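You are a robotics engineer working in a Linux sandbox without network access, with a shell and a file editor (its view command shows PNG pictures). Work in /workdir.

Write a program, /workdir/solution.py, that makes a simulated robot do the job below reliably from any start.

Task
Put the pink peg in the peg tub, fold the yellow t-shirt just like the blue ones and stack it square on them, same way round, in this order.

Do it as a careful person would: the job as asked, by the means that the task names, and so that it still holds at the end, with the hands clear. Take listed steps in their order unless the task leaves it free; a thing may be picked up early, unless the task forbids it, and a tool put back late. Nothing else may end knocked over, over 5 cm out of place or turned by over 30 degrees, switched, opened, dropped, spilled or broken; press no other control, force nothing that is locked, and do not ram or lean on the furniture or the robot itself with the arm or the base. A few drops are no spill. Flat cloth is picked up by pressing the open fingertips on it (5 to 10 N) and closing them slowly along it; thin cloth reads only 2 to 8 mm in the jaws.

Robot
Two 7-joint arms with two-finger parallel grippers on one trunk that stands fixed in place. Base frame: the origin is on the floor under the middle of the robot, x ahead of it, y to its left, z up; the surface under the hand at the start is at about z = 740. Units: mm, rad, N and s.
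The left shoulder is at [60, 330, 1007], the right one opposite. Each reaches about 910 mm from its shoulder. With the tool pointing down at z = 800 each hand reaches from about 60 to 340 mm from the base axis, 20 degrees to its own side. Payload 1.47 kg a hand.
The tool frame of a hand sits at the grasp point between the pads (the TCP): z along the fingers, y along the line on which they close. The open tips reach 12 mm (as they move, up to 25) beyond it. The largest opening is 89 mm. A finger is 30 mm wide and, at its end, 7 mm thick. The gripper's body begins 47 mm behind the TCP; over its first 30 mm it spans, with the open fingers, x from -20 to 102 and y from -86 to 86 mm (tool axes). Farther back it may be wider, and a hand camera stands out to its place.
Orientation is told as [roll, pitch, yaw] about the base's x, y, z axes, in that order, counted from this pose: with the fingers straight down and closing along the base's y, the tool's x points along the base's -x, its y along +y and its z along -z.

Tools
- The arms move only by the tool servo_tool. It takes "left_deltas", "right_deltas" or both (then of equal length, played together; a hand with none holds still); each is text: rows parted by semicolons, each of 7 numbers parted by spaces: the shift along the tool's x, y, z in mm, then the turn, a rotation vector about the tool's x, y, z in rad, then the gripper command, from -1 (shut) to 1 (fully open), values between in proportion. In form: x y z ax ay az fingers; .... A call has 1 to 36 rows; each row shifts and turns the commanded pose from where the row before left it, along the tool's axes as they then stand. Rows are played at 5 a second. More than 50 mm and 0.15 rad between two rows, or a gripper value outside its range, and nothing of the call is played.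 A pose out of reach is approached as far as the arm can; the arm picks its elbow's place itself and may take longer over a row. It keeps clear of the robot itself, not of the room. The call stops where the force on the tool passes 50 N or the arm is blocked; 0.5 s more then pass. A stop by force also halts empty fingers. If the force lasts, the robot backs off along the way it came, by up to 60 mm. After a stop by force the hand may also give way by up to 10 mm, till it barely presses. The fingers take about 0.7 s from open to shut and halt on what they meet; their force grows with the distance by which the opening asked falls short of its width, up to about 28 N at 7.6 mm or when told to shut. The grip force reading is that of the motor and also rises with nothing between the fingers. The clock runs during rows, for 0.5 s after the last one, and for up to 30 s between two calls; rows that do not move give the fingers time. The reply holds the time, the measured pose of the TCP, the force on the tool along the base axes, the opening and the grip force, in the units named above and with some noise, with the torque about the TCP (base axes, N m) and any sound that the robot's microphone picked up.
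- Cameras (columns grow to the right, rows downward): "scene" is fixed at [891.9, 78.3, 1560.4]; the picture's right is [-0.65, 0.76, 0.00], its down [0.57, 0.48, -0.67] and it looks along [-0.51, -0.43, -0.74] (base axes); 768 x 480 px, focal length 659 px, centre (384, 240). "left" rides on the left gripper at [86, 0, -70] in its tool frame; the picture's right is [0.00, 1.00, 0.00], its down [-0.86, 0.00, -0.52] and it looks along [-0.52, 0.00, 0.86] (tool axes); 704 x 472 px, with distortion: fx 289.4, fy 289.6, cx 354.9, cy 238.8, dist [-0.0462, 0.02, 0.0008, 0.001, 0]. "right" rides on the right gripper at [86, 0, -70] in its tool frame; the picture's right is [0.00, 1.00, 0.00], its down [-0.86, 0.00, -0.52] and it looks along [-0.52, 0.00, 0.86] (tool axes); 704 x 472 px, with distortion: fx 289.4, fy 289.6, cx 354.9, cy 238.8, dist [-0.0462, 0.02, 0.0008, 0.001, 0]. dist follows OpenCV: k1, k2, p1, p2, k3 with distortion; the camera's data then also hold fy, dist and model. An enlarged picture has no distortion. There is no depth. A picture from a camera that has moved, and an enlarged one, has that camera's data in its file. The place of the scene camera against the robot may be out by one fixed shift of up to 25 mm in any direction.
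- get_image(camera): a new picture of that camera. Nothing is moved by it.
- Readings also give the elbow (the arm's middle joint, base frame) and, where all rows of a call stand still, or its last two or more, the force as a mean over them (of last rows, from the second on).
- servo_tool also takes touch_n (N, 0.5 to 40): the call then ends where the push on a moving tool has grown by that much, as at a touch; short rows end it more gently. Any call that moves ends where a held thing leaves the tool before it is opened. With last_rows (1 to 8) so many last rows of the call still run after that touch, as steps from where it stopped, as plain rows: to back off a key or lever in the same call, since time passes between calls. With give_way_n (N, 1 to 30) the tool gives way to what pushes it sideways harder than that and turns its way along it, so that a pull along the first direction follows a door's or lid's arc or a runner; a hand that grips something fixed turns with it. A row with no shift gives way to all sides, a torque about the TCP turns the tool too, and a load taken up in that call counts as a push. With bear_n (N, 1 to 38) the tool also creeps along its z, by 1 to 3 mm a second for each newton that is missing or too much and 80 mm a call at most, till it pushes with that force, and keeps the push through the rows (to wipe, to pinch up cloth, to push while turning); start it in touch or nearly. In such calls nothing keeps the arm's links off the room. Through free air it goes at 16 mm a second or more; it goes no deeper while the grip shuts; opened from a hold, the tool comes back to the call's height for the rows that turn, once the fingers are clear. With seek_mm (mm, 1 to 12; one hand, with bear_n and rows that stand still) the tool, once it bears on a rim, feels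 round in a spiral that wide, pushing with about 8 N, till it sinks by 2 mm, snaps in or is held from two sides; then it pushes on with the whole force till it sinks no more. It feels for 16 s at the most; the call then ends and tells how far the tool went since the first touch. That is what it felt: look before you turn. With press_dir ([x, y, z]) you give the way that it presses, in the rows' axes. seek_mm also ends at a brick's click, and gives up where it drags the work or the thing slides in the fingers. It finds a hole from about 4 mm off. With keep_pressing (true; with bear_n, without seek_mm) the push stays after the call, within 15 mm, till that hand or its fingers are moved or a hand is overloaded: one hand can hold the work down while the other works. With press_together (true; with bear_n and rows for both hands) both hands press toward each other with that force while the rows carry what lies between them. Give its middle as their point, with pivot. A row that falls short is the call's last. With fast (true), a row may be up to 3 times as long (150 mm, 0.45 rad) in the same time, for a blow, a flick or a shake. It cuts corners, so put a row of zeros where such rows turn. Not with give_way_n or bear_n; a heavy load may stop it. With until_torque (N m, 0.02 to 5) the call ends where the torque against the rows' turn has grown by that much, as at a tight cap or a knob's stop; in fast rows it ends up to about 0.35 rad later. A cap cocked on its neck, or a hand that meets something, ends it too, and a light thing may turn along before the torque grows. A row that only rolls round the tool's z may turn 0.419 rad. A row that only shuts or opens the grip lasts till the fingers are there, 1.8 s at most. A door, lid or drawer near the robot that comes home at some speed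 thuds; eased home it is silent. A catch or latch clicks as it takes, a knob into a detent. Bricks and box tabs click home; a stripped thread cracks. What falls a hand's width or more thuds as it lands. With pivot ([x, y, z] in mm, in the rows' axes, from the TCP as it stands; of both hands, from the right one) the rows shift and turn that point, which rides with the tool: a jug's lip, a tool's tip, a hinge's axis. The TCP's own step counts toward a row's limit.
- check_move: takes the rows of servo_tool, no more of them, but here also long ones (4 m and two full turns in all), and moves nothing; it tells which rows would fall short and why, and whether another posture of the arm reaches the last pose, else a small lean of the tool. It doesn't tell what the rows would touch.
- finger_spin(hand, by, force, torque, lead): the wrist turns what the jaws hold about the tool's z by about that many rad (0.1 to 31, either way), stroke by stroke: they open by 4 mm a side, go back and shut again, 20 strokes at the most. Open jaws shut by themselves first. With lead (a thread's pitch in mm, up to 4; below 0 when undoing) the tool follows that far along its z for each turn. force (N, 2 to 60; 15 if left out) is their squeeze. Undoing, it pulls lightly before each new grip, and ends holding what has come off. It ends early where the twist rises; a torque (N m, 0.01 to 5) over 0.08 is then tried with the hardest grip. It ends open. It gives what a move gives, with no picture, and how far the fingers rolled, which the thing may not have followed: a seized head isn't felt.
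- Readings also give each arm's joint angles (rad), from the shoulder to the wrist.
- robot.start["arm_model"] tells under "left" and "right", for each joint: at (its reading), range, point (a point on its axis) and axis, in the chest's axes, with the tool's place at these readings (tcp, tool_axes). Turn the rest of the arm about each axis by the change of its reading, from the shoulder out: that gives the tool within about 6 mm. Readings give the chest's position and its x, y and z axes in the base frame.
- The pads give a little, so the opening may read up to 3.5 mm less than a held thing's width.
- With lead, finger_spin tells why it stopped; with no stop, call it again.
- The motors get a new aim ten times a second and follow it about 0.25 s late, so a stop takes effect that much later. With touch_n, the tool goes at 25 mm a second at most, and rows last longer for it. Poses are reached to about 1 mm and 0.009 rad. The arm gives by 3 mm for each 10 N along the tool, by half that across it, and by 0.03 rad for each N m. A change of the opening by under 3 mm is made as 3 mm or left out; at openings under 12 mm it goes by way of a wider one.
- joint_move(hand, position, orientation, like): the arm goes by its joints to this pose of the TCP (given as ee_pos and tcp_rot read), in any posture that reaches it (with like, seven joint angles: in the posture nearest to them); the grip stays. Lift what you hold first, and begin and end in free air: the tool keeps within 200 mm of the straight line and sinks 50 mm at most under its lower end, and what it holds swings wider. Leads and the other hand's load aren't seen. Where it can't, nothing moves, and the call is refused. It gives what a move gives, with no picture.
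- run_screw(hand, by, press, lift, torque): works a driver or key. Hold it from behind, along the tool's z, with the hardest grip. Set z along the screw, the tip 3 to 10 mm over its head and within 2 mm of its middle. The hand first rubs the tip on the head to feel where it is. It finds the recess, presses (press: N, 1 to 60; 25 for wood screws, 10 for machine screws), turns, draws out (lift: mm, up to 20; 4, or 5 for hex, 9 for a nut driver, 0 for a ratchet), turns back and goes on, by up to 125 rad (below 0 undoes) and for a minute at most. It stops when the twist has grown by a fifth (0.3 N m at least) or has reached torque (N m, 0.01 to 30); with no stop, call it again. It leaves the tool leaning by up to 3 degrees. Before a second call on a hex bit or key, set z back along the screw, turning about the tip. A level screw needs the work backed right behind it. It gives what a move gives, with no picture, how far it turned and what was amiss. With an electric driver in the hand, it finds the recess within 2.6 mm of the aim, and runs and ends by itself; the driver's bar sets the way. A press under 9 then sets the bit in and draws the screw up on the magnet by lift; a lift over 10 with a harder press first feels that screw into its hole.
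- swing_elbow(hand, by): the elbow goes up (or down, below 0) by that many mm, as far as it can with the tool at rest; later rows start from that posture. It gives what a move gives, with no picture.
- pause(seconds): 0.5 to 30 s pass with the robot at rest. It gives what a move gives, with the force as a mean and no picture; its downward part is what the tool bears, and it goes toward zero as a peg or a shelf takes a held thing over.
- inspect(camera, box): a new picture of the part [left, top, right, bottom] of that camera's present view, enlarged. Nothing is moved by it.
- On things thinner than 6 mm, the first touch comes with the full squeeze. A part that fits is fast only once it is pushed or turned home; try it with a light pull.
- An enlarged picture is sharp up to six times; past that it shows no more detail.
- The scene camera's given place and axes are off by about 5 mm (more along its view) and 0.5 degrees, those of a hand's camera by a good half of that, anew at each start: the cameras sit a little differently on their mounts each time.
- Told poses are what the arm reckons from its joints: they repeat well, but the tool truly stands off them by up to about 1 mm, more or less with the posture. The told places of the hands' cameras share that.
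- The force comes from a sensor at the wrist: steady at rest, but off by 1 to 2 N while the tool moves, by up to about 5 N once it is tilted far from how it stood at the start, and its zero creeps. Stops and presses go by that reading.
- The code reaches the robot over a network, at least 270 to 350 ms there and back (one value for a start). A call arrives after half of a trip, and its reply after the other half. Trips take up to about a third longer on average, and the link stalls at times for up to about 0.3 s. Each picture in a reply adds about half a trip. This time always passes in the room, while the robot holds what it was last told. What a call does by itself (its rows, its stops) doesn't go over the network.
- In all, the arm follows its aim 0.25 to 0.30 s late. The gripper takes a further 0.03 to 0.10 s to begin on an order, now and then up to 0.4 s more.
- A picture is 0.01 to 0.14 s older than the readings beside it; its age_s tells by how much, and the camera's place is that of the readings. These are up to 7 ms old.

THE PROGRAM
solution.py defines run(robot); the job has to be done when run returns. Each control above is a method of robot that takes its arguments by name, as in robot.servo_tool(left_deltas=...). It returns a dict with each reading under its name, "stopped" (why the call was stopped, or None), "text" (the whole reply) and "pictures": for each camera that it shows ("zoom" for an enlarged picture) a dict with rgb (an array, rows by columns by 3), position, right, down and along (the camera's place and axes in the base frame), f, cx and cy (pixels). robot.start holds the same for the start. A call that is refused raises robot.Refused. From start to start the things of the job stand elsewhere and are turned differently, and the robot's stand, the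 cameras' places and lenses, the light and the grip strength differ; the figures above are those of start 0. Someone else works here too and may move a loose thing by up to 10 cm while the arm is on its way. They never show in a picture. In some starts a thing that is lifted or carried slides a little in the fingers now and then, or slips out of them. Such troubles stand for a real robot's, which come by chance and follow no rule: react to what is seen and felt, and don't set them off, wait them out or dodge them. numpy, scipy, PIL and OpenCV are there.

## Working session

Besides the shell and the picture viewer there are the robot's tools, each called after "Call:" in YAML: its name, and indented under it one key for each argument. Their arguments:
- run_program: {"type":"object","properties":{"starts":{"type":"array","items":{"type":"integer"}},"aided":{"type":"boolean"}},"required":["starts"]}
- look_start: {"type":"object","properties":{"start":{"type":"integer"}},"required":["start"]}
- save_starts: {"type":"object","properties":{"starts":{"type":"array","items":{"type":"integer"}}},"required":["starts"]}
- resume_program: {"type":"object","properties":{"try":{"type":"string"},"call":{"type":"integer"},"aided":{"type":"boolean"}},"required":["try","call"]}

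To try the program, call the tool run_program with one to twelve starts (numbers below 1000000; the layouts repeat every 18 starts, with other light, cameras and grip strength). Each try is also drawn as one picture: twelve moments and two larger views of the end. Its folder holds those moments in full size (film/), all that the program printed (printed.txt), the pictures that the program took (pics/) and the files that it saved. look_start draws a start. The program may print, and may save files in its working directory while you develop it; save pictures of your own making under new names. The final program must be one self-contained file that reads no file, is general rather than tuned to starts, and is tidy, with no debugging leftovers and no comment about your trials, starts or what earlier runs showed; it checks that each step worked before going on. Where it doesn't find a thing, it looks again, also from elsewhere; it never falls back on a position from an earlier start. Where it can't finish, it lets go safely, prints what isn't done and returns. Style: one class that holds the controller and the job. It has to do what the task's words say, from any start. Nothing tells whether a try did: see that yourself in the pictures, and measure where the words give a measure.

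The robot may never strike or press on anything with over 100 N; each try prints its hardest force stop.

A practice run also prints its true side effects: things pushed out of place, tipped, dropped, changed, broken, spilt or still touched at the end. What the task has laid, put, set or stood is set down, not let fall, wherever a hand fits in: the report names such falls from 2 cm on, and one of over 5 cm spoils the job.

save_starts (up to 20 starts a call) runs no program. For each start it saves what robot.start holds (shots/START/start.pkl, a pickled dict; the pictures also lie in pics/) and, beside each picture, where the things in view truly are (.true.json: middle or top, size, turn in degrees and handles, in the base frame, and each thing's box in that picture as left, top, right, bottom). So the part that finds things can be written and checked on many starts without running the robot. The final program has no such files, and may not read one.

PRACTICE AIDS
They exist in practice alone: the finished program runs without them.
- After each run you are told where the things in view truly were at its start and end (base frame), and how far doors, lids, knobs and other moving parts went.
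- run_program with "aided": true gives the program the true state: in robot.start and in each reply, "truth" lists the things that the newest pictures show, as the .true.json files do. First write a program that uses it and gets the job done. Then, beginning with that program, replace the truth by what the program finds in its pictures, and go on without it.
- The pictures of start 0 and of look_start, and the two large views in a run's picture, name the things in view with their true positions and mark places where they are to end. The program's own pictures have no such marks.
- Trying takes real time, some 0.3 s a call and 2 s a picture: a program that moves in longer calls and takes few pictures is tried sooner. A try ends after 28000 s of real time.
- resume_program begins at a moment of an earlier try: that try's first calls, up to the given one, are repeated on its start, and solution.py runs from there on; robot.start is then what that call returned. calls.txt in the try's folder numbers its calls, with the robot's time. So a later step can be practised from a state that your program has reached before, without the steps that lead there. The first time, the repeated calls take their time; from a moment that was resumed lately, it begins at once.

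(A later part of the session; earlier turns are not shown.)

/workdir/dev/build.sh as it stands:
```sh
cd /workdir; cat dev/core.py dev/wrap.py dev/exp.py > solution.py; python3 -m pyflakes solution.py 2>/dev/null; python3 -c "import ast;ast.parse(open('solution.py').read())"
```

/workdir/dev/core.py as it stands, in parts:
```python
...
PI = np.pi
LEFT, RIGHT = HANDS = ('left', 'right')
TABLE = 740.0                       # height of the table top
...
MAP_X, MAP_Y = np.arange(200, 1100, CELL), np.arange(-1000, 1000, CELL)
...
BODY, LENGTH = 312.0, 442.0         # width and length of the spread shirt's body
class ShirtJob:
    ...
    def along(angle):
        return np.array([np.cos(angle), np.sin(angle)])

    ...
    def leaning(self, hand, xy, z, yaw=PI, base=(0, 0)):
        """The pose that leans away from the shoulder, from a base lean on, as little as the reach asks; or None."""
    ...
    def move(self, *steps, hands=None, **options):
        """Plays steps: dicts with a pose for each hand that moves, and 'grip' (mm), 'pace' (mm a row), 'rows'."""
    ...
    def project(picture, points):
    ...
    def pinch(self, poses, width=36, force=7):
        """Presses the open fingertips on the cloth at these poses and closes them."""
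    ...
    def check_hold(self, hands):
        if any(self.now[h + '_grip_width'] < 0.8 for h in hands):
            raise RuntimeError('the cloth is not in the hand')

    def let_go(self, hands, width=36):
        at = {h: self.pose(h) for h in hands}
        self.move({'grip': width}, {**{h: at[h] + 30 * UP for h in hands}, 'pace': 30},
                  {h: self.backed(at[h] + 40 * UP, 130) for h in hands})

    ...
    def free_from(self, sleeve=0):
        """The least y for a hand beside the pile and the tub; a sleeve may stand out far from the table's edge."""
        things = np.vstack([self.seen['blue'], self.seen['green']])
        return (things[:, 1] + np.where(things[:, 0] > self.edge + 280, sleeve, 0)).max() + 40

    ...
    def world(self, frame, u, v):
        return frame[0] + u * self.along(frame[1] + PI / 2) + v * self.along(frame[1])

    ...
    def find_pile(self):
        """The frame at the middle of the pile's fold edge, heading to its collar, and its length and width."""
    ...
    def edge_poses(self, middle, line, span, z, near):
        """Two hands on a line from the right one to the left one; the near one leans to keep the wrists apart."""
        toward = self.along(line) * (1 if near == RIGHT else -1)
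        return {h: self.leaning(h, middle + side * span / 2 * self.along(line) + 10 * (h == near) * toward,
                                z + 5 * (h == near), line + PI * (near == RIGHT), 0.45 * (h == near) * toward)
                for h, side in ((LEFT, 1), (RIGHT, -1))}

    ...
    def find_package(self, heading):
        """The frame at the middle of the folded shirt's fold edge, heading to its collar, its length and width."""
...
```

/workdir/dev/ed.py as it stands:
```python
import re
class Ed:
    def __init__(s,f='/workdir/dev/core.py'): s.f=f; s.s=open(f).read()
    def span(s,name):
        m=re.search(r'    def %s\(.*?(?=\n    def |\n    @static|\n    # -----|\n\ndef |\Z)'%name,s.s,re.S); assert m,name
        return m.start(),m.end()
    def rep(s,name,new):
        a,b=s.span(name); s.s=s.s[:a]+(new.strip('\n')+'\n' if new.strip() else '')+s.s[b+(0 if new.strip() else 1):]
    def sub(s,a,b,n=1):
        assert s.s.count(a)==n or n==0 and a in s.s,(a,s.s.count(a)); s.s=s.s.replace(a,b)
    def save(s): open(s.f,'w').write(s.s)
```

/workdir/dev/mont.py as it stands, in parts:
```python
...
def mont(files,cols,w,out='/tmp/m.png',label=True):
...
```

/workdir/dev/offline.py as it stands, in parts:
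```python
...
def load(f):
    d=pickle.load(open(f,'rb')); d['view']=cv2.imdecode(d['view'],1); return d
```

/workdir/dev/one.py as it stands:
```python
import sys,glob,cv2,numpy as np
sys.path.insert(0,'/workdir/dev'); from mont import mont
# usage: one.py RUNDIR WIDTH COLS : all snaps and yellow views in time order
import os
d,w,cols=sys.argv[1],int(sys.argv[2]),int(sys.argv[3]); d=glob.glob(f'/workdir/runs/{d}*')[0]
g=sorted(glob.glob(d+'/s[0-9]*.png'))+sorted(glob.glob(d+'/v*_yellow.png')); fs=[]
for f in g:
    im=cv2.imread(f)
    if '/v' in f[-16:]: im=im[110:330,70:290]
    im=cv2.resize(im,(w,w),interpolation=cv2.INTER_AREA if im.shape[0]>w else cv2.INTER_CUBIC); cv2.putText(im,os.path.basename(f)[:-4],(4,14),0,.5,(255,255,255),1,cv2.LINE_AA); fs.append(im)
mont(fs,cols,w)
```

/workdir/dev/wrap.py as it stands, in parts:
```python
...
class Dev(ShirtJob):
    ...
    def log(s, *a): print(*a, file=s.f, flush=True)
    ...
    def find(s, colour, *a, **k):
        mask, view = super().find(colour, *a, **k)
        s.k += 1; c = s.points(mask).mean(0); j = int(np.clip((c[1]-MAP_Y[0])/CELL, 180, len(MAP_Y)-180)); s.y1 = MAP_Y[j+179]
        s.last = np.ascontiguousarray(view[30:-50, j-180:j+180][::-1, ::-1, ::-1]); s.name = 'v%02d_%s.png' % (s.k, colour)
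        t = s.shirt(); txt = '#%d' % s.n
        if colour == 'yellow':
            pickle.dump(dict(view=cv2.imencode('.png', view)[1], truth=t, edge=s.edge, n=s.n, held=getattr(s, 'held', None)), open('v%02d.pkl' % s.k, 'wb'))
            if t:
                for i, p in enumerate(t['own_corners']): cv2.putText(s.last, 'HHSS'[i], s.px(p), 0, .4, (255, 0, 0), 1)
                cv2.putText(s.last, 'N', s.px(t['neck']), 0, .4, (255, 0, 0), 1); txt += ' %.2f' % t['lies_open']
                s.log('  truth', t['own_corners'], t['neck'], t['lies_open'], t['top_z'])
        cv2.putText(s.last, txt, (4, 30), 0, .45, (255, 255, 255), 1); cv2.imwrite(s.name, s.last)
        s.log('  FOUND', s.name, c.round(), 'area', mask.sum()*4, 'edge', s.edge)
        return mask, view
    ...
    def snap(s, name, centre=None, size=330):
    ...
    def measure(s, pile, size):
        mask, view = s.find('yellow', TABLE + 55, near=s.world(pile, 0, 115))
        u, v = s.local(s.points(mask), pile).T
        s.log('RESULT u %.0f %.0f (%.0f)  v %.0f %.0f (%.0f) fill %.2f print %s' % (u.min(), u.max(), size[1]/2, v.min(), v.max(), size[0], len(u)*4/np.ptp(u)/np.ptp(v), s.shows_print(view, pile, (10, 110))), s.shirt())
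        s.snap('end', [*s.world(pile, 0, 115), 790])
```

View /tmp/m.png

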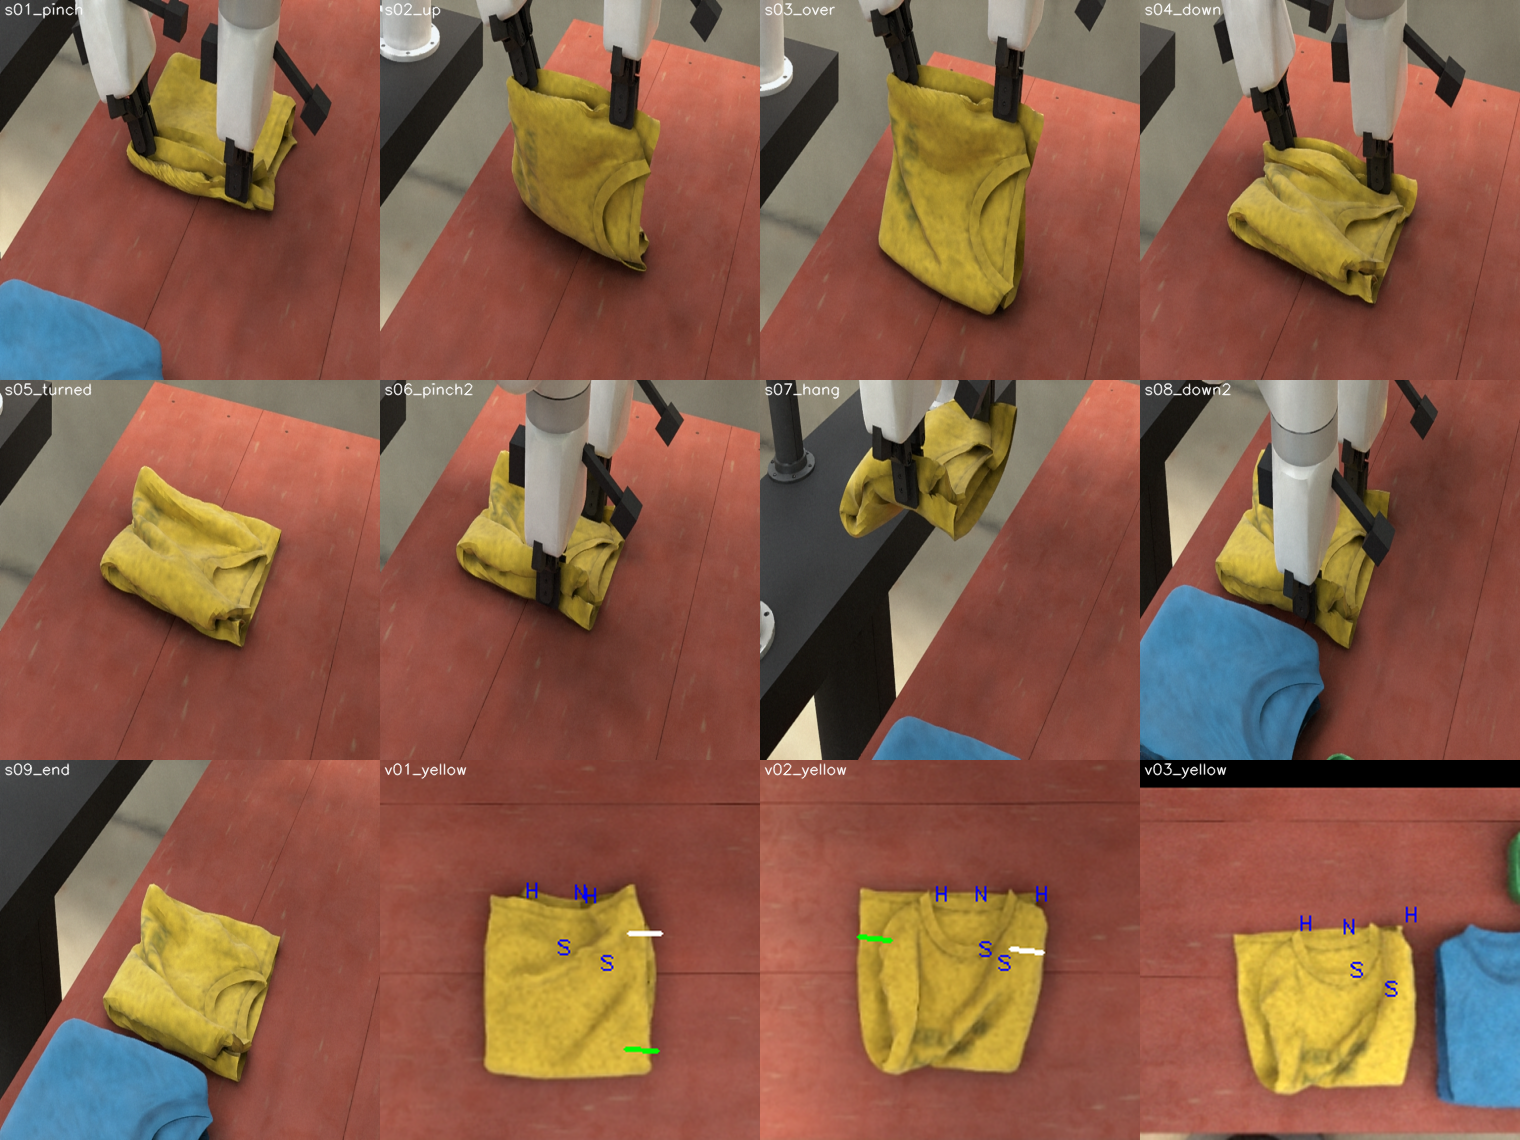

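```bash
cd /workdir; python3 - <<'EOF'
import glob,cv2,sys,numpy as np
sys.path.insert(0,'dev'); from offline import *; from mont import mont
fs=[]
for st in (18,19,22,33,23,24,28,34):
    for f in sorted(glob.glob(f'runs/014_start{st}/v*.pkl')):
        d=load(f); t=d['truth']
        if t and 0.22<t['lies_open']<0.32 and d['n']>85 and t['top_z']<800 and abs(t['centre'][2]-755)<12:
            # raw picture of that call
            g=sorted(glob.glob(f'runs/014_start{st}/pics/*.png')); 
            p=[x for x in g if int(x.split('/')[-1][:3])==d['n']]
            if not p: continue
            P=pic(p[0]); u,v=J.project(P,np.array(t['centre'],float)); u,v=int(u),int(v)
            im=P['rgb'][max(v-85,0):v+85,u-85:u+85,::-1]; im=cv2.resize(im,(500,500),interpolation=cv2.INTER_CUBIC)
            cv2.putText(im,f'{st} #{d["n"]}',(4,16),0,.6,(255,255,255),1); fs.append(im); print(st,d['n'],t['own_corners'],t['neck'],t['top_z']); break
print(len(fs), g[:3])
if fs: mont(fs,3,500)
EOF
```

```text
0 ['runs/014_start34/pics/000_left.png', 'runs/014_start34/pics/000_right.png', 'runs/014_start34/pics/000_scene.png']
```

View /tmp/m.png

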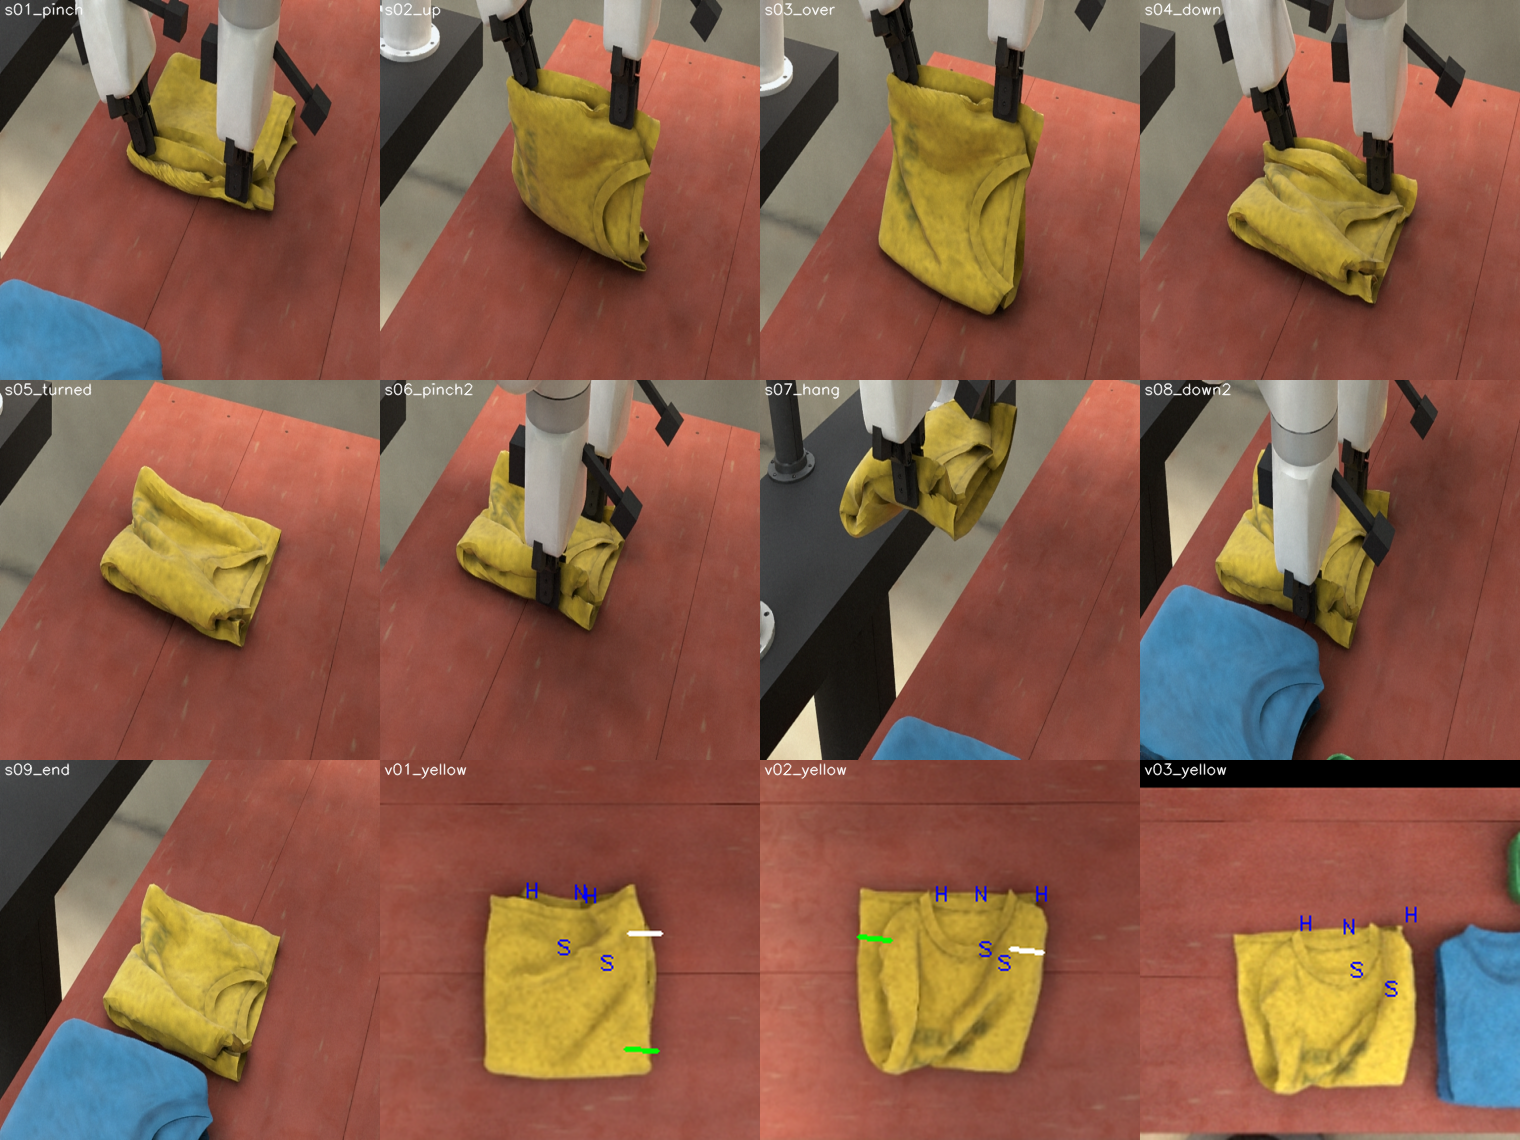

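```bash
cd /workdir; python3 - <<'EOF'
import glob,cv2,sys,numpy as np
sys.path.insert(0,'dev'); from offline import *; from mont import mont
fs=[]
for st in (18,19,22,33,23,24,28,34):
    for f in sorted(glob.glob(f'runs/014_start{st}/v*.pkl')):
        d=load(f); t=d['truth']
        if t and 0.22<t['lies_open']<0.33 and d['n']>85 and t['top_z']<800:
            i,j=((np.array(t['centre'][:2])-(MAP_X[0],MAP_Y[0]))/2).astype(int)
            im=d['view'][i-70:i+70,j-70:j+70][::-1,::-1,::-1]; im=cv2.resize(im,(380,380),interpolation=cv2.INTER_CUBIC)
            cv2.putText(im,f'{st} #{d["n"]}',(4,16),0,.6,(255,255,255),1); fs.append(im); print(st,d['n'],t['own_corners'],t['neck'],t['top_z']); break
mont(fs,4,380)
EOF
sed -n '/#93 /,/#107/p' runs/014_start18/log.txt | cut -c1-170
```

```text
18 107 [[592.0, -24.0, 747.0], [591.0, 40.0, 769.0], [518.0, -49.0, 757.0], [538.0, 41.0, 746.0]] [624.0, 29.0, 743.0] 788.0
19 106 [[580.0, -21.0, 753.0], [573.0, 36.0, 763.0], [562.0, -14.0, 750.0], [539.0, 33.0, 747.0]] [625.0, 13.0, 742.0] 787.0
22 107 [[613.0, -25.0, 745.0], [619.0, 43.0, 749.0], [535.0, -44.0, 756.0], [553.0, 6.0, 757.0]] [617.0, -13.0, 742.0] 780.0
33 108 [[650.0, 245.0, 766.0], [659.0, 267.0, 745.0], [560.0, 329.0, 755.0], [578.0, 314.0, 746.0]] [667.0, 286.0, 743.0] 782.0
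23 107 [[643.0, 86.0, 761.0], [599.0, 190.0, 744.0], [548.0, 81.0, 758.0], [530.0, 108.0, 747.0]] [646.0, 96.0, 743.0] 780.0
34 154 [[588.0, 177.0, 762.0], [594.0, 255.0, 759.0], [496.0, 266.0, 753.0], [530.0, 220.0, 758.0]] [629.0, 222.0, 742.0] 784.0
```

View /tmp/m.png

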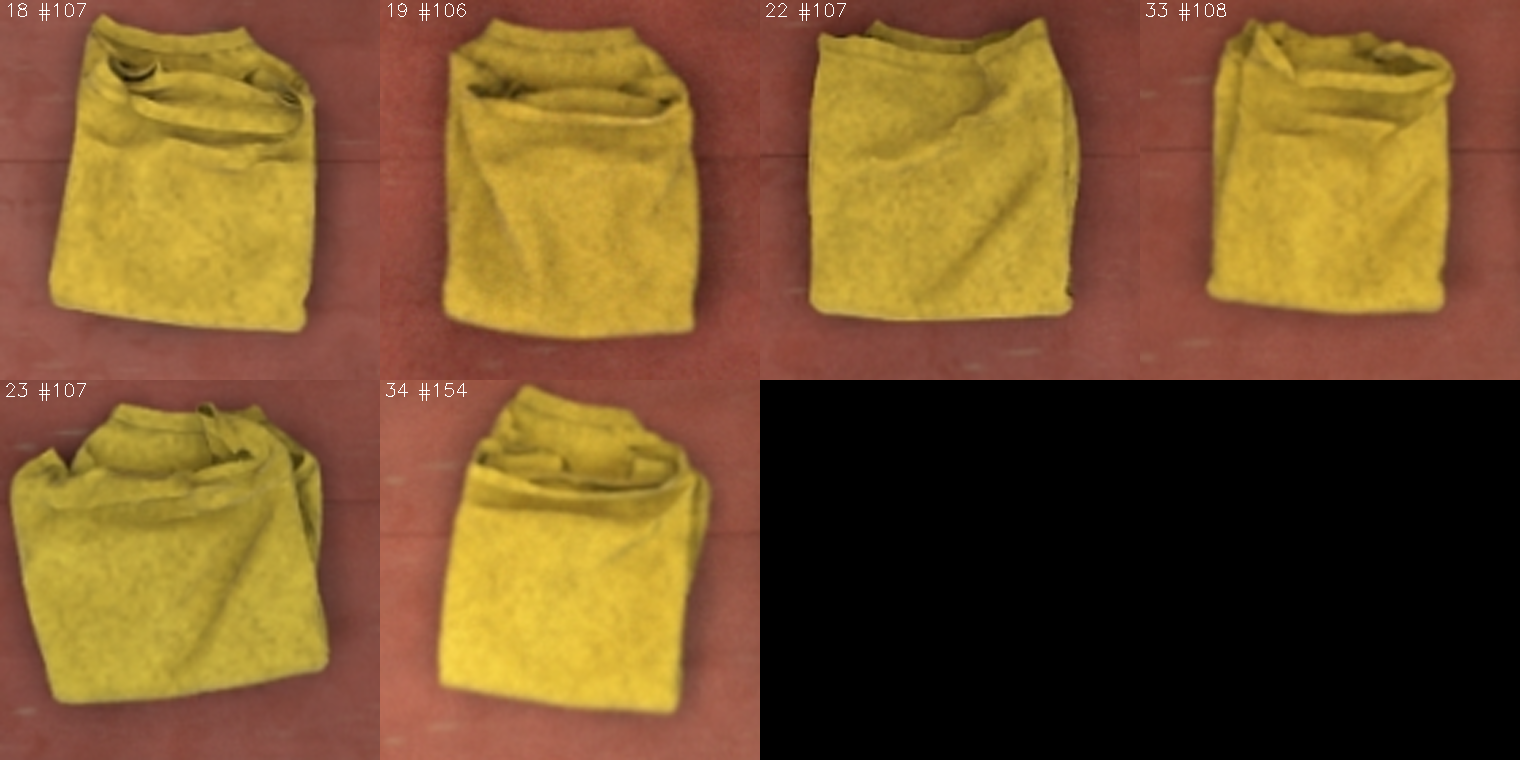

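```bash
cd /workdir; cat > dev/exp.py <<'EOF'
def run(robot):
    s = Dev(robot)
    try:
        s.edge = 330; s.seen['yellow'] = np.array([[500., 0]]); s.seen['blue'] = s.seen['green'] = np.array([[484., -350]])
        pile, size = (np.array([370., -200]), 0), (223, 182); fl = 0
        frame, n, w = s.find_package(0); s.log('PACK', frame, n, w)
        span = w - 60
        P = lambda xy, line, z, pace=25: {**s.edge_poses(np.array(xy, float), line, span, TABLE + z, LEFT), 'pace': pace}
        l0 = frame[1] + PI / 2
        q = P(s.world(frame, 0, 8), l0, 5); q.pop('pace')
        s.pinch(q, 36)
        tail = np.array([s.edge + 135, frame[0][1]]); r = 85; H = 135
        s.move(P(s.world(frame, 0, 15), l0, 70), P(tail - (r, 0), l0, H)); s.snap('up')
        s.move(*[P(tail - (r + 10) * s.along(a), a + PI / 2, H) for a in np.linspace(0, PI / 2, 5)[1:]]); s.snap('swung')
        tail = tail - (0, 70)
        s.move(P(tail - (0, r), PI, H)); s.snap('dragged')
        s.move(P(tail - (0, 30), PI, H + 15), P(tail + (0, 30), PI, H + 15), P(tail + (0, 90), PI, H - 10)); s.snap('over')
        s.move(P(tail + (0, 150), PI, 60), P(tail + (0, 185), PI, 16)); s.snap('down')
        s.let_go(HANDS, 40)
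        s.seen['yellow'] = (tail + (0, 90))[None]; s.snap('turned', [*s.seen['yellow'][0], 750])
        frame, n, w = s.find_package(-PI / 2); s.log('PACK', frame, n, w)
        def Q(f, v, z, pace=25):
            return {**{h: s.leaning(h, s.world(f, side * (w / 2 - 14), v), TABLE + z, f[1] + PI + PI * 0, -0.1 * side * s.along(f[1] + PI / 2)) for h, side in ((LEFT, 1), (RIGHT, -1))}, 'pace': pace}
        q = Q(frame, n * 0.55, 3); q.pop('pace')
        s.pinch(q, 44); s.snap('pinch2')
        a, b = s.world(frame, 0, n * 0.55), s.world(pile, 0, size[0] * 0.55)
        s.move(Q(frame, n * 0.55, 130), *[Q((a + (b - a) * t, frame[1] * (1 - t)), 0, 130) for t in (0.25, 0.5, 0.75, 1)]); s.snap('hang')
        s.move(Q((b, 0), 0, 10, 15)); s.snap('down2')
        s.let_go(HANDS, 50)
        s.measure(pile, size)
    except Exception:
        s.log('CRASH', traceback.format_exc())
EOF
sh dev/build.sh
```

```text
(no output)
```

Call:
resume_program:
  try: "014_start22"
  call: 107
  aided: true

```text
start 22: the program ran to its end; ended at 343 s after 38 calls; force stops 0; side effects: none; picture: runs/020_start22/film.png
truly, at the start (base frame, mm): pink peg middle [590.0, -219.0, 748.0], turned 98.0 degrees; tee peg tub top [665.0, -495.0, 744.0], turned -90.0 degrees; yellow t-shirt middle [573.0, -66.0, 774.0], its own corners (two of the hem, then the upper outer ends) [[509.0, -40.0, 742.0], [561.0, -61.0, 741.0], [564.0, -163.0, 741.0], [549.0, 33.0, 745.0]], the middle of its top edge [656.0, -105.0, 742.0], 20% lying open; folded blue t-shirt middle [483.0, -433.0, 771.0], turned -89.0 degrees; folded blue t-shirt middle [481.0, -430.0, 750.0], turned -91.0 degrees; peg tub middle [665.0, -495.0, 757.0], turned -90.0 degrees
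truly, at the end (base frame, mm): pink peg middle [671.0, -496.0, 752.0], turned -90.0 degrees; tee peg tub top [665.0, -495.0, 744.0], turned -90.0 degrees; yellow t-shirt middle [484.0, -198.0, 756.0], its own corners (two of the hem, then the upper outer ends) [[565.0, -238.0, 742.0], [563.0, -266.0, 742.0], [514.0, -212.0, 752.0], [522.0, -82.0, 751.0]], the middle of its top edge [564.0, -202.0, 758.0], 27% lying open
```

```bash
cd /workdir; python3 dev/one.py 020 310 5; grep -v '^#' runs/020_start22/log.txt | cut -c1-200; grep -E 'w1?[0-9]\.' runs/020_start22/log.txt | cut -c1-200
```

```text
  truth [[613.0, -25.0, 745.0], [619.0, 43.0, 749.0], [535.0, -44.0, 756.0], [553.0, 6.0, 757.0]] [617.0, -13.0, 742.0] 0.27 780.0
  FOUND v01_yellow.png [517.  -7.] area 40464 edge 336.0
PACK (array([411.5659405 ,  -5.72592437]), np.float64(-0.02237516777754265)) 215.06527298542446 198.04043173312766
  PINCH {'left': [420.88, 53.1, 750.0, 1.55, -0.01, -0.45], 'right': [418.02, -74.91, 745.0, 1.55, 0.0, 0.0]}
  truth [[503.0, -45.0, 742.0], [436.0, -29.0, 749.0], [512.0, 7.0, 753.0], [460.0, -26.0, 756.0]] [480.0, -50.0, 742.0] 0.25 789.0
  FOUND v02_yellow.png [482.  38.] area 37096 edge 336.0
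PACK (array([474.7450185 , 136.75088407]), np.float64(-1.518270597967012)) 200.3029598762888 192.3679787506968
  PINCH {'left': [562.6, 31.05, 743.0, 1.62, -0.1, -0.01], 'right': [398.46, 22.42, 743.0, 1.65, 0.1, 0.01]}
  truth [[565.0, -238.0, 742.0], [563.0, -266.0, 742.0], [514.0, -212.0, 752.0], [522.0, -82.0, 751.0]] [564.0, -202.0, 758.0] 0.27 787.0
  FOUND v03_yellow.png [ 488. -189.] area 35476 edge 346.0
RESULT u -86 134 (91)  v 20 224 (223) fill 0.79 print True {'name': 'yellow t-shirt', 'centre': [484.0, -198.0, 756.0], 'corners': [[393.0, -293.0, 759.0], [584.0, -277.0, 756.0], [527.0, -68.0, 764.0
#6 servo 33/281 [422  52 754] f[ 1.1 -0.5  7.5] w5.6 j[ 0.7  0.2 -0.1 -2. ] [421 -75 749] f[ 1.3 -0.4  6.7] w6.5 j[-0.   0.3  0.6  2.5] 
#7 servo 50/284 [387  54 877] f[ 0.8 -0.6  1.3] w5.2 j[ 0.7 -0.2 -0.1 -1.5] [383 -74 872] f[ 0.1  0.2 -0.5] w5.2 j[-0.1 -0.1  0.7  2.2] 
#9 servo 89/289 [ 410 -101  879] f[-0.3  0.5 -0.6] w4.9 j[0.3 0.3 0.7 1.6] [ 540 -101  874] f[-0.3 -0.2 -0.2] w4.3 j[-0.1  0.3  0.7  0.6] 
#11 servo 102/291 [ 413 -161  880] f[-1.1  0.1 -0.6] w4.9 j[0.5 0.5 0.7 1.6] [ 540 -161  875] f[-0.1  0.  -0.3] w4.3 j[-0.3  0.3  0.6  0.5] 
#13 servo 123/294 [413  15 870] f[-0.3  0.7 -0.6] w4.9 j[ 0.2 -0.1  0.7  1.3] [540  14 865] f[ 0.2 -0.3 -0.3] w4.3 j[0.1 0.6 0.6 0.8] 
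#15 servo 144/297 [412 109 762] f[-0.5  0.   1.7] w4.9 j[0.  0.1 0.5 1.9] [540 110 757] f[-0.3 -0.8  2.6] w4.3 j[0.4 0.9 0.5 1. ] 
#26 servo 203/322 [559  29 748] f[-8.4  0.7 10.9] w5.6 j[ 0.2  0.7  0.4 -0.9] [405  24 748] f[6.5 0.7 7.9] w8.5 j[0.2 0.4 0.6 2.8] 
#28 servo 247/328 [ 494 -119  866] f[-0.2 -6.3  0. ] w4.0 j[0.6 0.5 0.2 0.8] [ 490 -279  863] f[ 0.7  6.5 -0.3] w6.8 j[-0.2 -0.   0.3 -0. ] 
#30 servo 270/330 [ 493 -120  754] f[ 0.2 -7.8  3.1] w4.3 j[0.6 0.7 0.2 0.8] [ 493 -283  754] f[-0.4  6.8  5.5] w6.8 j[-0.2  0.2  0.3  0. ] 
```

View /tmp/m.png

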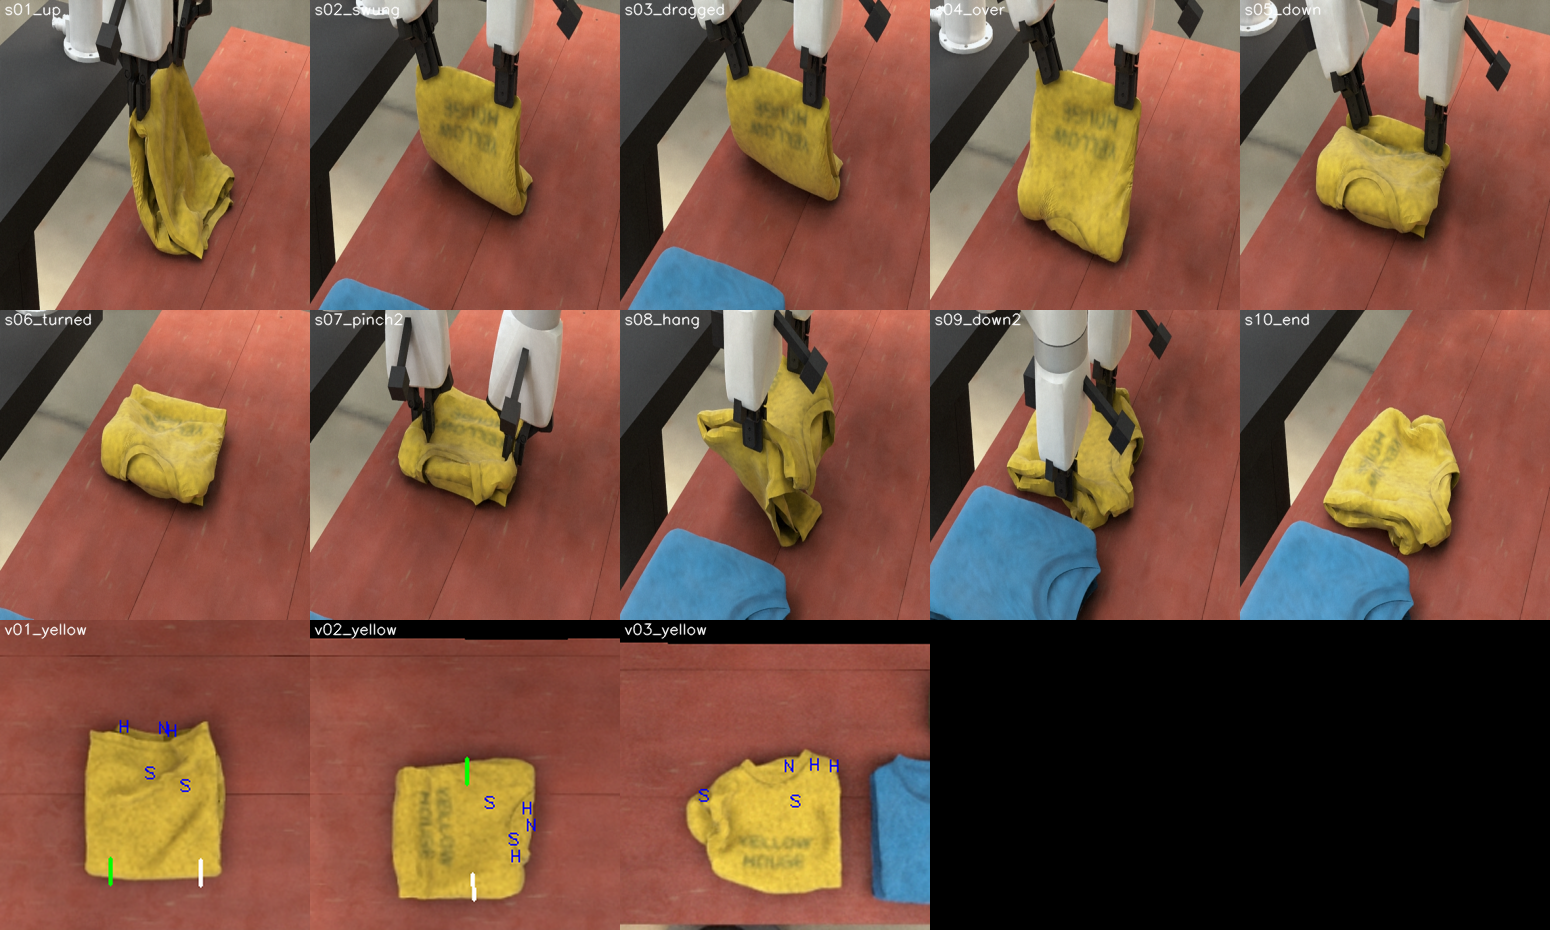

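```bash
cd /workdir; cat > dev/exp.py <<'EOF'
def run(robot):
    s = Dev(robot)
    try:
        s.edge = 330; s.seen['yellow'] = np.array([[500., 0]]); s.seen['blue'] = s.seen['green'] = np.array([[484., -433]])
        pile, size = (np.array([372., -433]), 0.024), (223, 182); fl = 42
        frame, n, w = s.find_package(0); s.log('PACK', frame, n, w)
        H, r = 125, 85
        P = lambda T, phi, z, pace=25, d=r: {RIGHT: s.leaning(RIGHT, np.array(T, float) - d * s.along(phi), TABLE + z, phi + PI / 2), 'pace': pace}
        s.pinch({RIGHT: P(frame[0], frame[1], 4, d=-8)[RIGHT]}, 36)
        mid = s.world(pile, 0, 115); T = np.array([mid[0], frame[0][1]])
        s.move(P(frame[0], frame[1], 70, d=-15), P(T, 0, H)); s.snap('up')
        s.move(*[P(T - (0, 30 * a), a, H) for a in np.linspace(0, PI / 2, 5)[1:]], P(mid + (0, 190), PI / 2, H)); s.snap('swung')
        s.move(P(mid + (0, 130), PI / 2, H + 25), P(mid + (0, 90), PI / 2, H + fl), P(mid + (0, 15), PI / 2, H + fl)); s.snap('climbed')
        s.move(*[P(mid + (0, 15) + (a - PI / 2) * np.array([15, -10]), a, H + fl) for a in np.linspace(PI / 2, PI, 5)[1:]], P(s.world(pile, 0, 245), PI, H + fl, d=0)); s.snap('ready')
        V = lambda v, z, pace: P(s.world(pile, 0, v), PI + pile[1], z + fl, pace, 0)
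        s.move(V(240, n - 15, 48), V(195, n - 30, 48), V(150, n - 75, 48)); s.snap('flipped')
        s.move(V(70, 55, 25), V(25, 14, 25)); s.snap('down')
        s.let_go([RIGHT], 40)
        s.measure(pile, size)
    except Exception:
        s.log('CRASH', traceback.format_exc())
EOF
sh dev/build.sh
```

```text
(no output)
```

Call:
resume_program:
  try: "014_start22"
  call: 107
  aided: true

```text
start 22: the program ran to its end; ended at 311 s after 24 calls; force stops 0; side effects: none; picture: runs/021_start22/film.png
truly, at the start (base frame, mm): pink peg middle [590.0, -219.0, 748.0], turned 98.0 degrees; tee peg tub top [665.0, -495.0, 744.0], turned -90.0 degrees; yellow t-shirt middle [573.0, -66.0, 774.0], its own corners (two of the hem, then the upper outer ends) [[509.0, -40.0, 742.0], [561.0, -61.0, 741.0], [564.0, -163.0, 741.0], [549.0, 33.0, 745.0]], the middle of its top edge [656.0, -105.0, 742.0], 20% lying open; folded blue t-shirt middle [483.0, -433.0, 771.0], turned -89.0 degrees; folded blue t-shirt middle [481.0, -430.0, 750.0], turned -91.0 degrees; peg tub middle [665.0, -495.0, 757.0], turned -90.0 degrees
truly, at the end (base frame, mm): pink peg middle [671.0, -496.0, 752.0], turned -90.0 degrees; tee peg tub top [665.0, -495.0, 744.0], turned -90.0 degrees; yellow t-shirt middle [490.0, -429.0, 800.0], its own corners (two of the hem, then the upper outer ends) [[581.0, -397.0, 783.0], [561.0, -477.0, 788.0], [533.0, -398.0, 812.0], [553.0, -447.0, 797.0]], the middle of its top edge [578.0, -430.0, 783.0], 25% lying open
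```

```bash
cd /workdir; python3 dev/one.py 021 310 5; grep -v '^#' runs/021_start22/log.txt | cut -c1-200
```

```text
  truth [[613.0, -25.0, 745.0], [619.0, 43.0, 749.0], [535.0, -44.0, 756.0], [553.0, 6.0, 757.0]] [617.0, -13.0, 742.0] 0.27 780.0
  FOUND v01_yellow.png [517.  -7.] area 40408 edge 336.0
PACK (array([411.97271234,  -5.54569619]), np.float64(-0.021902046772040905)) 214.92764072667507 196.12867335969156
  PINCH {'right': [419.97, -5.72, 744.0, 1.57, 0.0, 0.0]}
  truth [[581.0, -397.0, 783.0], [561.0, -477.0, 788.0], [533.0, -398.0, 812.0], [553.0, -447.0, 797.0]] [578.0, -430.0, 783.0] 0.25 838.0
  FOUND v02_yellow.png [ 490. -425.] area 36256 edge 348.0
RESULT u -94 100 (91)  v 14 232 (223) fill 0.86 print True {'name': 'yellow t-shirt', 'centre': [490.0, -429.0, 800.0], 'corners': [[404.0, -518.0, 796.0], [567.0, -514.0, 820.0], [594.0, -363.0, 810.
```

View /tmp/m.png

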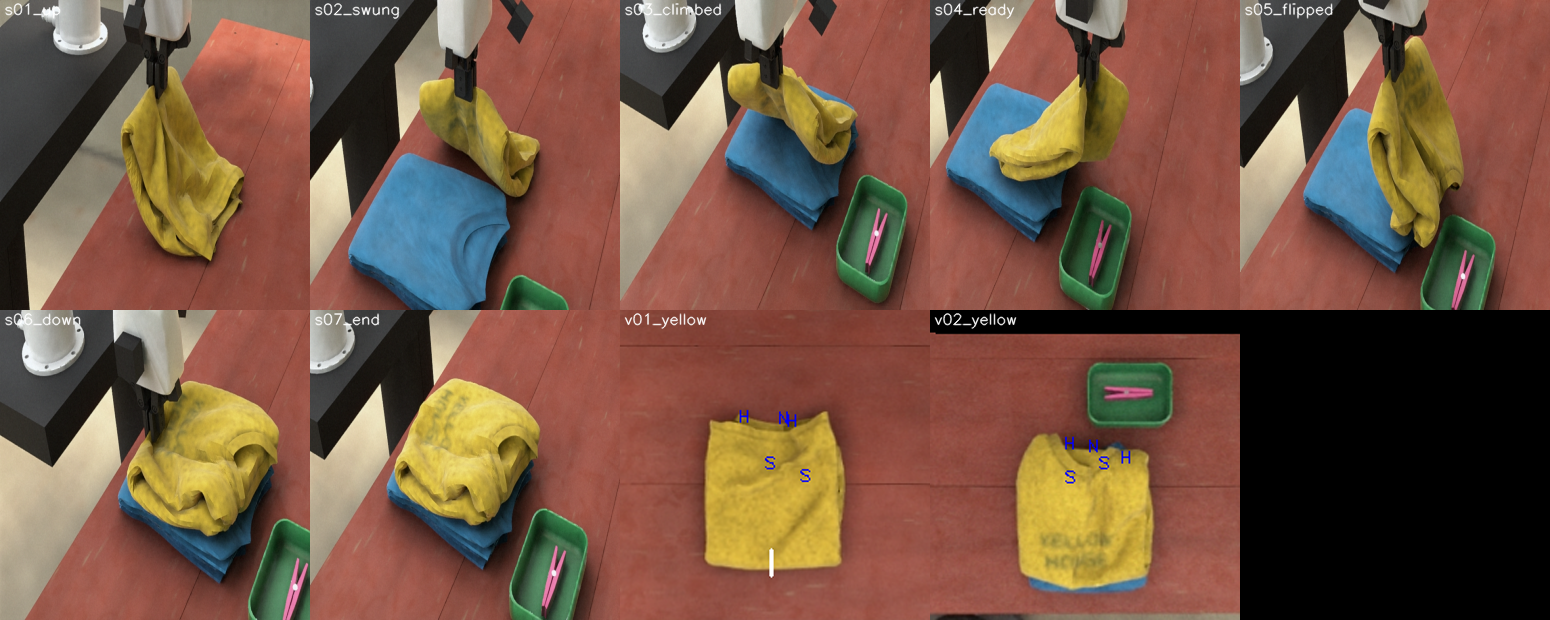

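```bash
cd /workdir; cat > /tmp/e1.py <<'EOF'
import sys; sys.path.insert(0,'/workdir/dev')
from ed import Ed
e=Ed()
e.rep('edge_poses','''
    def edge_poses(self, frame, v, z, span, near):
        """Two hands across the frame's axis; the near one leans so that the wrists stay apart."""
        line = frame[1] + (PI / 2 if near == LEFT else -PI / 2)
        toward = self.along(line) * (1 if near == RIGHT else -1)
        middle = self.world(frame, 0, v)
        return {h: self.leaning(h, middle + side * span / 2 * self.along(line) + 10 * (h == near) * toward,
                                TABLE + z + 5 * (h == near), frame[1] + PI / 2, 0.45 * (h == near) * toward)
                for h, side in ((LEFT, 1), (RIGHT, -1))}
''')
e.rep('carry','''
    def tow(self, frame, span, near, tail, heading):
        """Lifts the folded shirt by its fold edge and swings it round; its other end trails, which keeps it shut."""
        self.pinch(self.edge_poses(frame, 8, 5, span, near))
        self.check_hold(HANDS)
        start = self.world(frame, 0, 175)
        steps = [self.edge_poses(frame, 15, 70, span, near), self.edge_poses(frame, 80, TOW, span, near)]
        for t in np.linspace(0, 1, 7)[1:]:
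            place = start + (tail - start) * min(1.5 * t, 1)
            steps.append(self.edge_poses((place, frame[1] + (heading - frame[1]) * t ** 2), -90, TOW, span, near))
        self.move(*[{**step, 'pace': 25} for step in steps])
        self.check_hold(HANDS)

    def turn_package(self):
        """Turns the folded shirt a quarter round, so that its fold edge faces the pile."""
        frame, _, width = self.find_package(0)
        goal = (np.array([self.edge + 150, max(self.free_from() + 10, -150)]), PI / 2)
        self.tow(frame, width - 55, LEFT, self.world(goal, 0, 215), goal[1])
        self.move(*[{**self.edge_poses(goal, v, z, width - 55, LEFT), 'pace': 25}
                    for v, z in ((70, TOW - 10), (25, 60), (10, 12))])
        self.let_go(HANDS)
        self.seen['yellow'] = self.world(goal, 0, 110)[None]

    def stack(self, pile, pile_length, climb):
        """Turns the folded shirt the rest of the way round and lays it over on the pile, collar first."""
        frame, length, width = self.find_package(PI / 2)
        span, heading = width - 55, pile[1] + PI
        self.tow(frame, span, RIGHT, self.world(pile, 215, pile_length - (130 if climb else 90)), heading - 0.7 * climb)
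        self.snap('towed')

        def step(u, v, z, pace, turn=0):
            return {**self.edge_poses((self.world(pile, u, v), heading - turn), 0, z, span, RIGHT), 'pace': pace}

        hanging = length - 15
        if climb:
            self.move(step(110, pile_length - 40, TOW + PILE, 25, 0.55), step(30, pile_length - 10, TOW + PILE, 25, 0.25),
                      step(0, pile_length + 20, TOW + PILE, 25))
            self.snap('ready')
            hop = [step(0, pile_length + 20, PILE + hanging + 8, 75)]
        else:
            hop = [step(170, pile_length + 10, PILE + hanging, 110), step(0, pile_length + 20, PILE + hanging + 8, 90)]
        self.move(*hop, step(0, pile_length - 25, PILE + hanging - 12, 48), step(0, pile_length - 70, PILE + hanging - 55, 45),
                  step(0, 65, PILE + 55, 30), step(0, 16, PILE + 16, 25), fast=True)
        self.snap('down')
        self.check_hold(HANDS)
        self.let_go(HANDS)
''')
e.sub("BODY, LENGTH = 312.0, 442.0         # width and length of the spread shirt's body\n","BODY, LENGTH = 312.0, 442.0         # width and length of the spread shirt's body\nPILE = 42.0                         # height of the pile\nTOW = 135.0                         # height at which the folded shirt is towed\n")
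e.save()
EOF
python3 /tmp/e1.py; cat > dev/exp.py <<'EOF'
def run(robot):
    s = Dev(robot)
    try:
        s.edge = 330; s.seen['yellow'] = np.array([[500., 0]]); s.seen['blue'] = s.seen['green'] = np.array([[484., -333]])
        pile, size = s.find_pile()
        s.turn_package()
        s.stack(pile, size[0], 0)
        s.measure(pile, size)
    except Exception:
        s.log('CRASH', traceback.format_exc())
EOF
sh dev/build.sh
```

```text
(no output)
```

Call:
resume_program:
  try: "014_start22"
  call: 107
  aided: true

```text
start 22: the program ran to its end; ended at 348 s after 32 calls; force stops 0; side effects: none; picture: runs/022_start22/film.png
truly, at the start (base frame, mm): pink peg middle [590.0, -219.0, 748.0], turned 98.0 degrees; tee peg tub top [665.0, -495.0, 744.0], turned -90.0 degrees; yellow t-shirt middle [573.0, -66.0, 774.0], its own corners (two of the hem, then the upper outer ends) [[509.0, -40.0, 742.0], [561.0, -61.0, 741.0], [564.0, -163.0, 741.0], [549.0, 33.0, 745.0]], the middle of its top edge [656.0, -105.0, 742.0], 20% lying open; folded blue t-shirt middle [483.0, -433.0, 771.0], turned -89.0 degrees; folded blue t-shirt middle [481.0, -430.0, 750.0], turned -91.0 degrees; peg tub middle [665.0, -495.0, 757.0], turned -90.0 degrees
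truly, at the end (base frame, mm): pink peg middle [671.0, -496.0, 752.0], turned -90.0 degrees; tee peg tub top [665.0, -495.0, 744.0], turned -90.0 degrees; yellow t-shirt middle [464.0, -434.0, 798.0], its own corners (two of the hem, then the upper outer ends) [[561.0, -397.0, 786.0], [537.0, -530.0, 783.0], [509.0, -417.0, 800.0], [525.0, -442.0, 803.0]], the middle of its top edge [576.0, -433.0, 783.0], 28% lying open
```

```bash
cd /workdir; python3 dev/one.py 022 300 6; grep -v '^#' runs/022_start22/log.txt | cut -c1-200;  grep -E 'w1?[0-9]\.' runs/022_start22/log.txt | cut -c1-250
```

```text
  FOUND v01_blue.png [ 480. -430.] area 38332 edge 340.0
  truth [[613.0, -25.0, 745.0], [619.0, 43.0, 749.0], [535.0, -44.0, 756.0], [553.0, 6.0, 757.0]] [617.0, -13.0, 742.0] 0.27 780.0
  FOUND v02_yellow.png [517.  -7.] area 40492 edge 336.0
  PINCH {'left': [421.52, 55.71, 750.0, 1.55, -0.01, -0.45], 'right': [418.55, -77.34, 745.0, 1.55, 0.0, 0.0]}
  truth [[513.0, 42.0, 744.0], [440.0, 48.0, 753.0], [527.0, -27.0, 756.0], [477.0, -11.0, 756.0]] [498.0, 50.0, 742.0] 0.26 782.0
  FOUND v03_yellow.png [494. -48.] area 39240 edge 336.0
  PINCH {'left': [559.76, -148.81, 745.0, 3.07, 0.0, -0.0], 'right': [428.44, -139.62, 750.0, 3.07, 0.45, -0.03]}
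  truth [[561.0, -397.0, 786.0], [537.0, -530.0, 783.0], [509.0, -417.0, 800.0], [525.0, -442.0, 803.0]] [576.0, -433.0, 783.0] 0.28 828.0
  FOUND v04_yellow.png [ 477. -432.] area 41036 edge 348.0
RESULT u -110 106 (92)  v -8 218 (222) fill 0.84 print True {'name': 'yellow t-shirt', 'centre': [464.0, -434.0, 798.0], 'corners': [[378.0, -519.0, 800.0], [564.0, -519.0, 790.0], [569.0, -354.0, 785
#10 servo 41/290 [422  54 753] f[1.1 0.1 6.9] w5.2 j[ 0.6  0.2 -0.  -2. ] [422 -76 749] f[ 0.8 -0.8  7.2] w6.5 j[0.1 0.3 0.5 2.4] 
#11 servo 78/296 [423 -26 877] f[-0.6  0.6 -0.1] w4.3 j[-0.4  0.2  1.3  1.5] [556 -26 871] f[-0.4 -0.1 -0.2] w4.3 j[0.  0.5 0.7 0.8] 
#12 servo 95/299 [ 423 -140  758] f[0.1 0.8 3.2] w4.3 j[0.3 0.8 0.8 1.9] [ 557 -139  753] f[-0.4  0.1  4.1] w4.3 j[-0.2  0.6  0.6  0.7] 
#21 servo 144/322 [ 561 -149  749] f[0.  0.8 6.5] w4.3 j[0.6 1.1 0.3 0.8] [ 430 -138  755] f[-1.5  1.9  6.4] w5.9 j[-1.4 -0.3  2.   1. ] 
#22 servo 186/329 [ 593 -144  870] f[ 0.3  0.  -0.4] w3.6 j[0.7 0.9 0.  2.3] [ 594 -277  877] f[-0.7  0.7 -1.1] w5.6 j[ 0.2  0.3 -0.3 -2. ] 
#24 servo 224/334 [ 390 -360  798] f[0.9 0.1 1.5] w3.2 j[1.1 1.  0.1 2.3] [ 388 -490  804] f[-0.1  0.6 -0.2] w5.6 j[-0.2  0.1 -0.5 -2.6] 
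```

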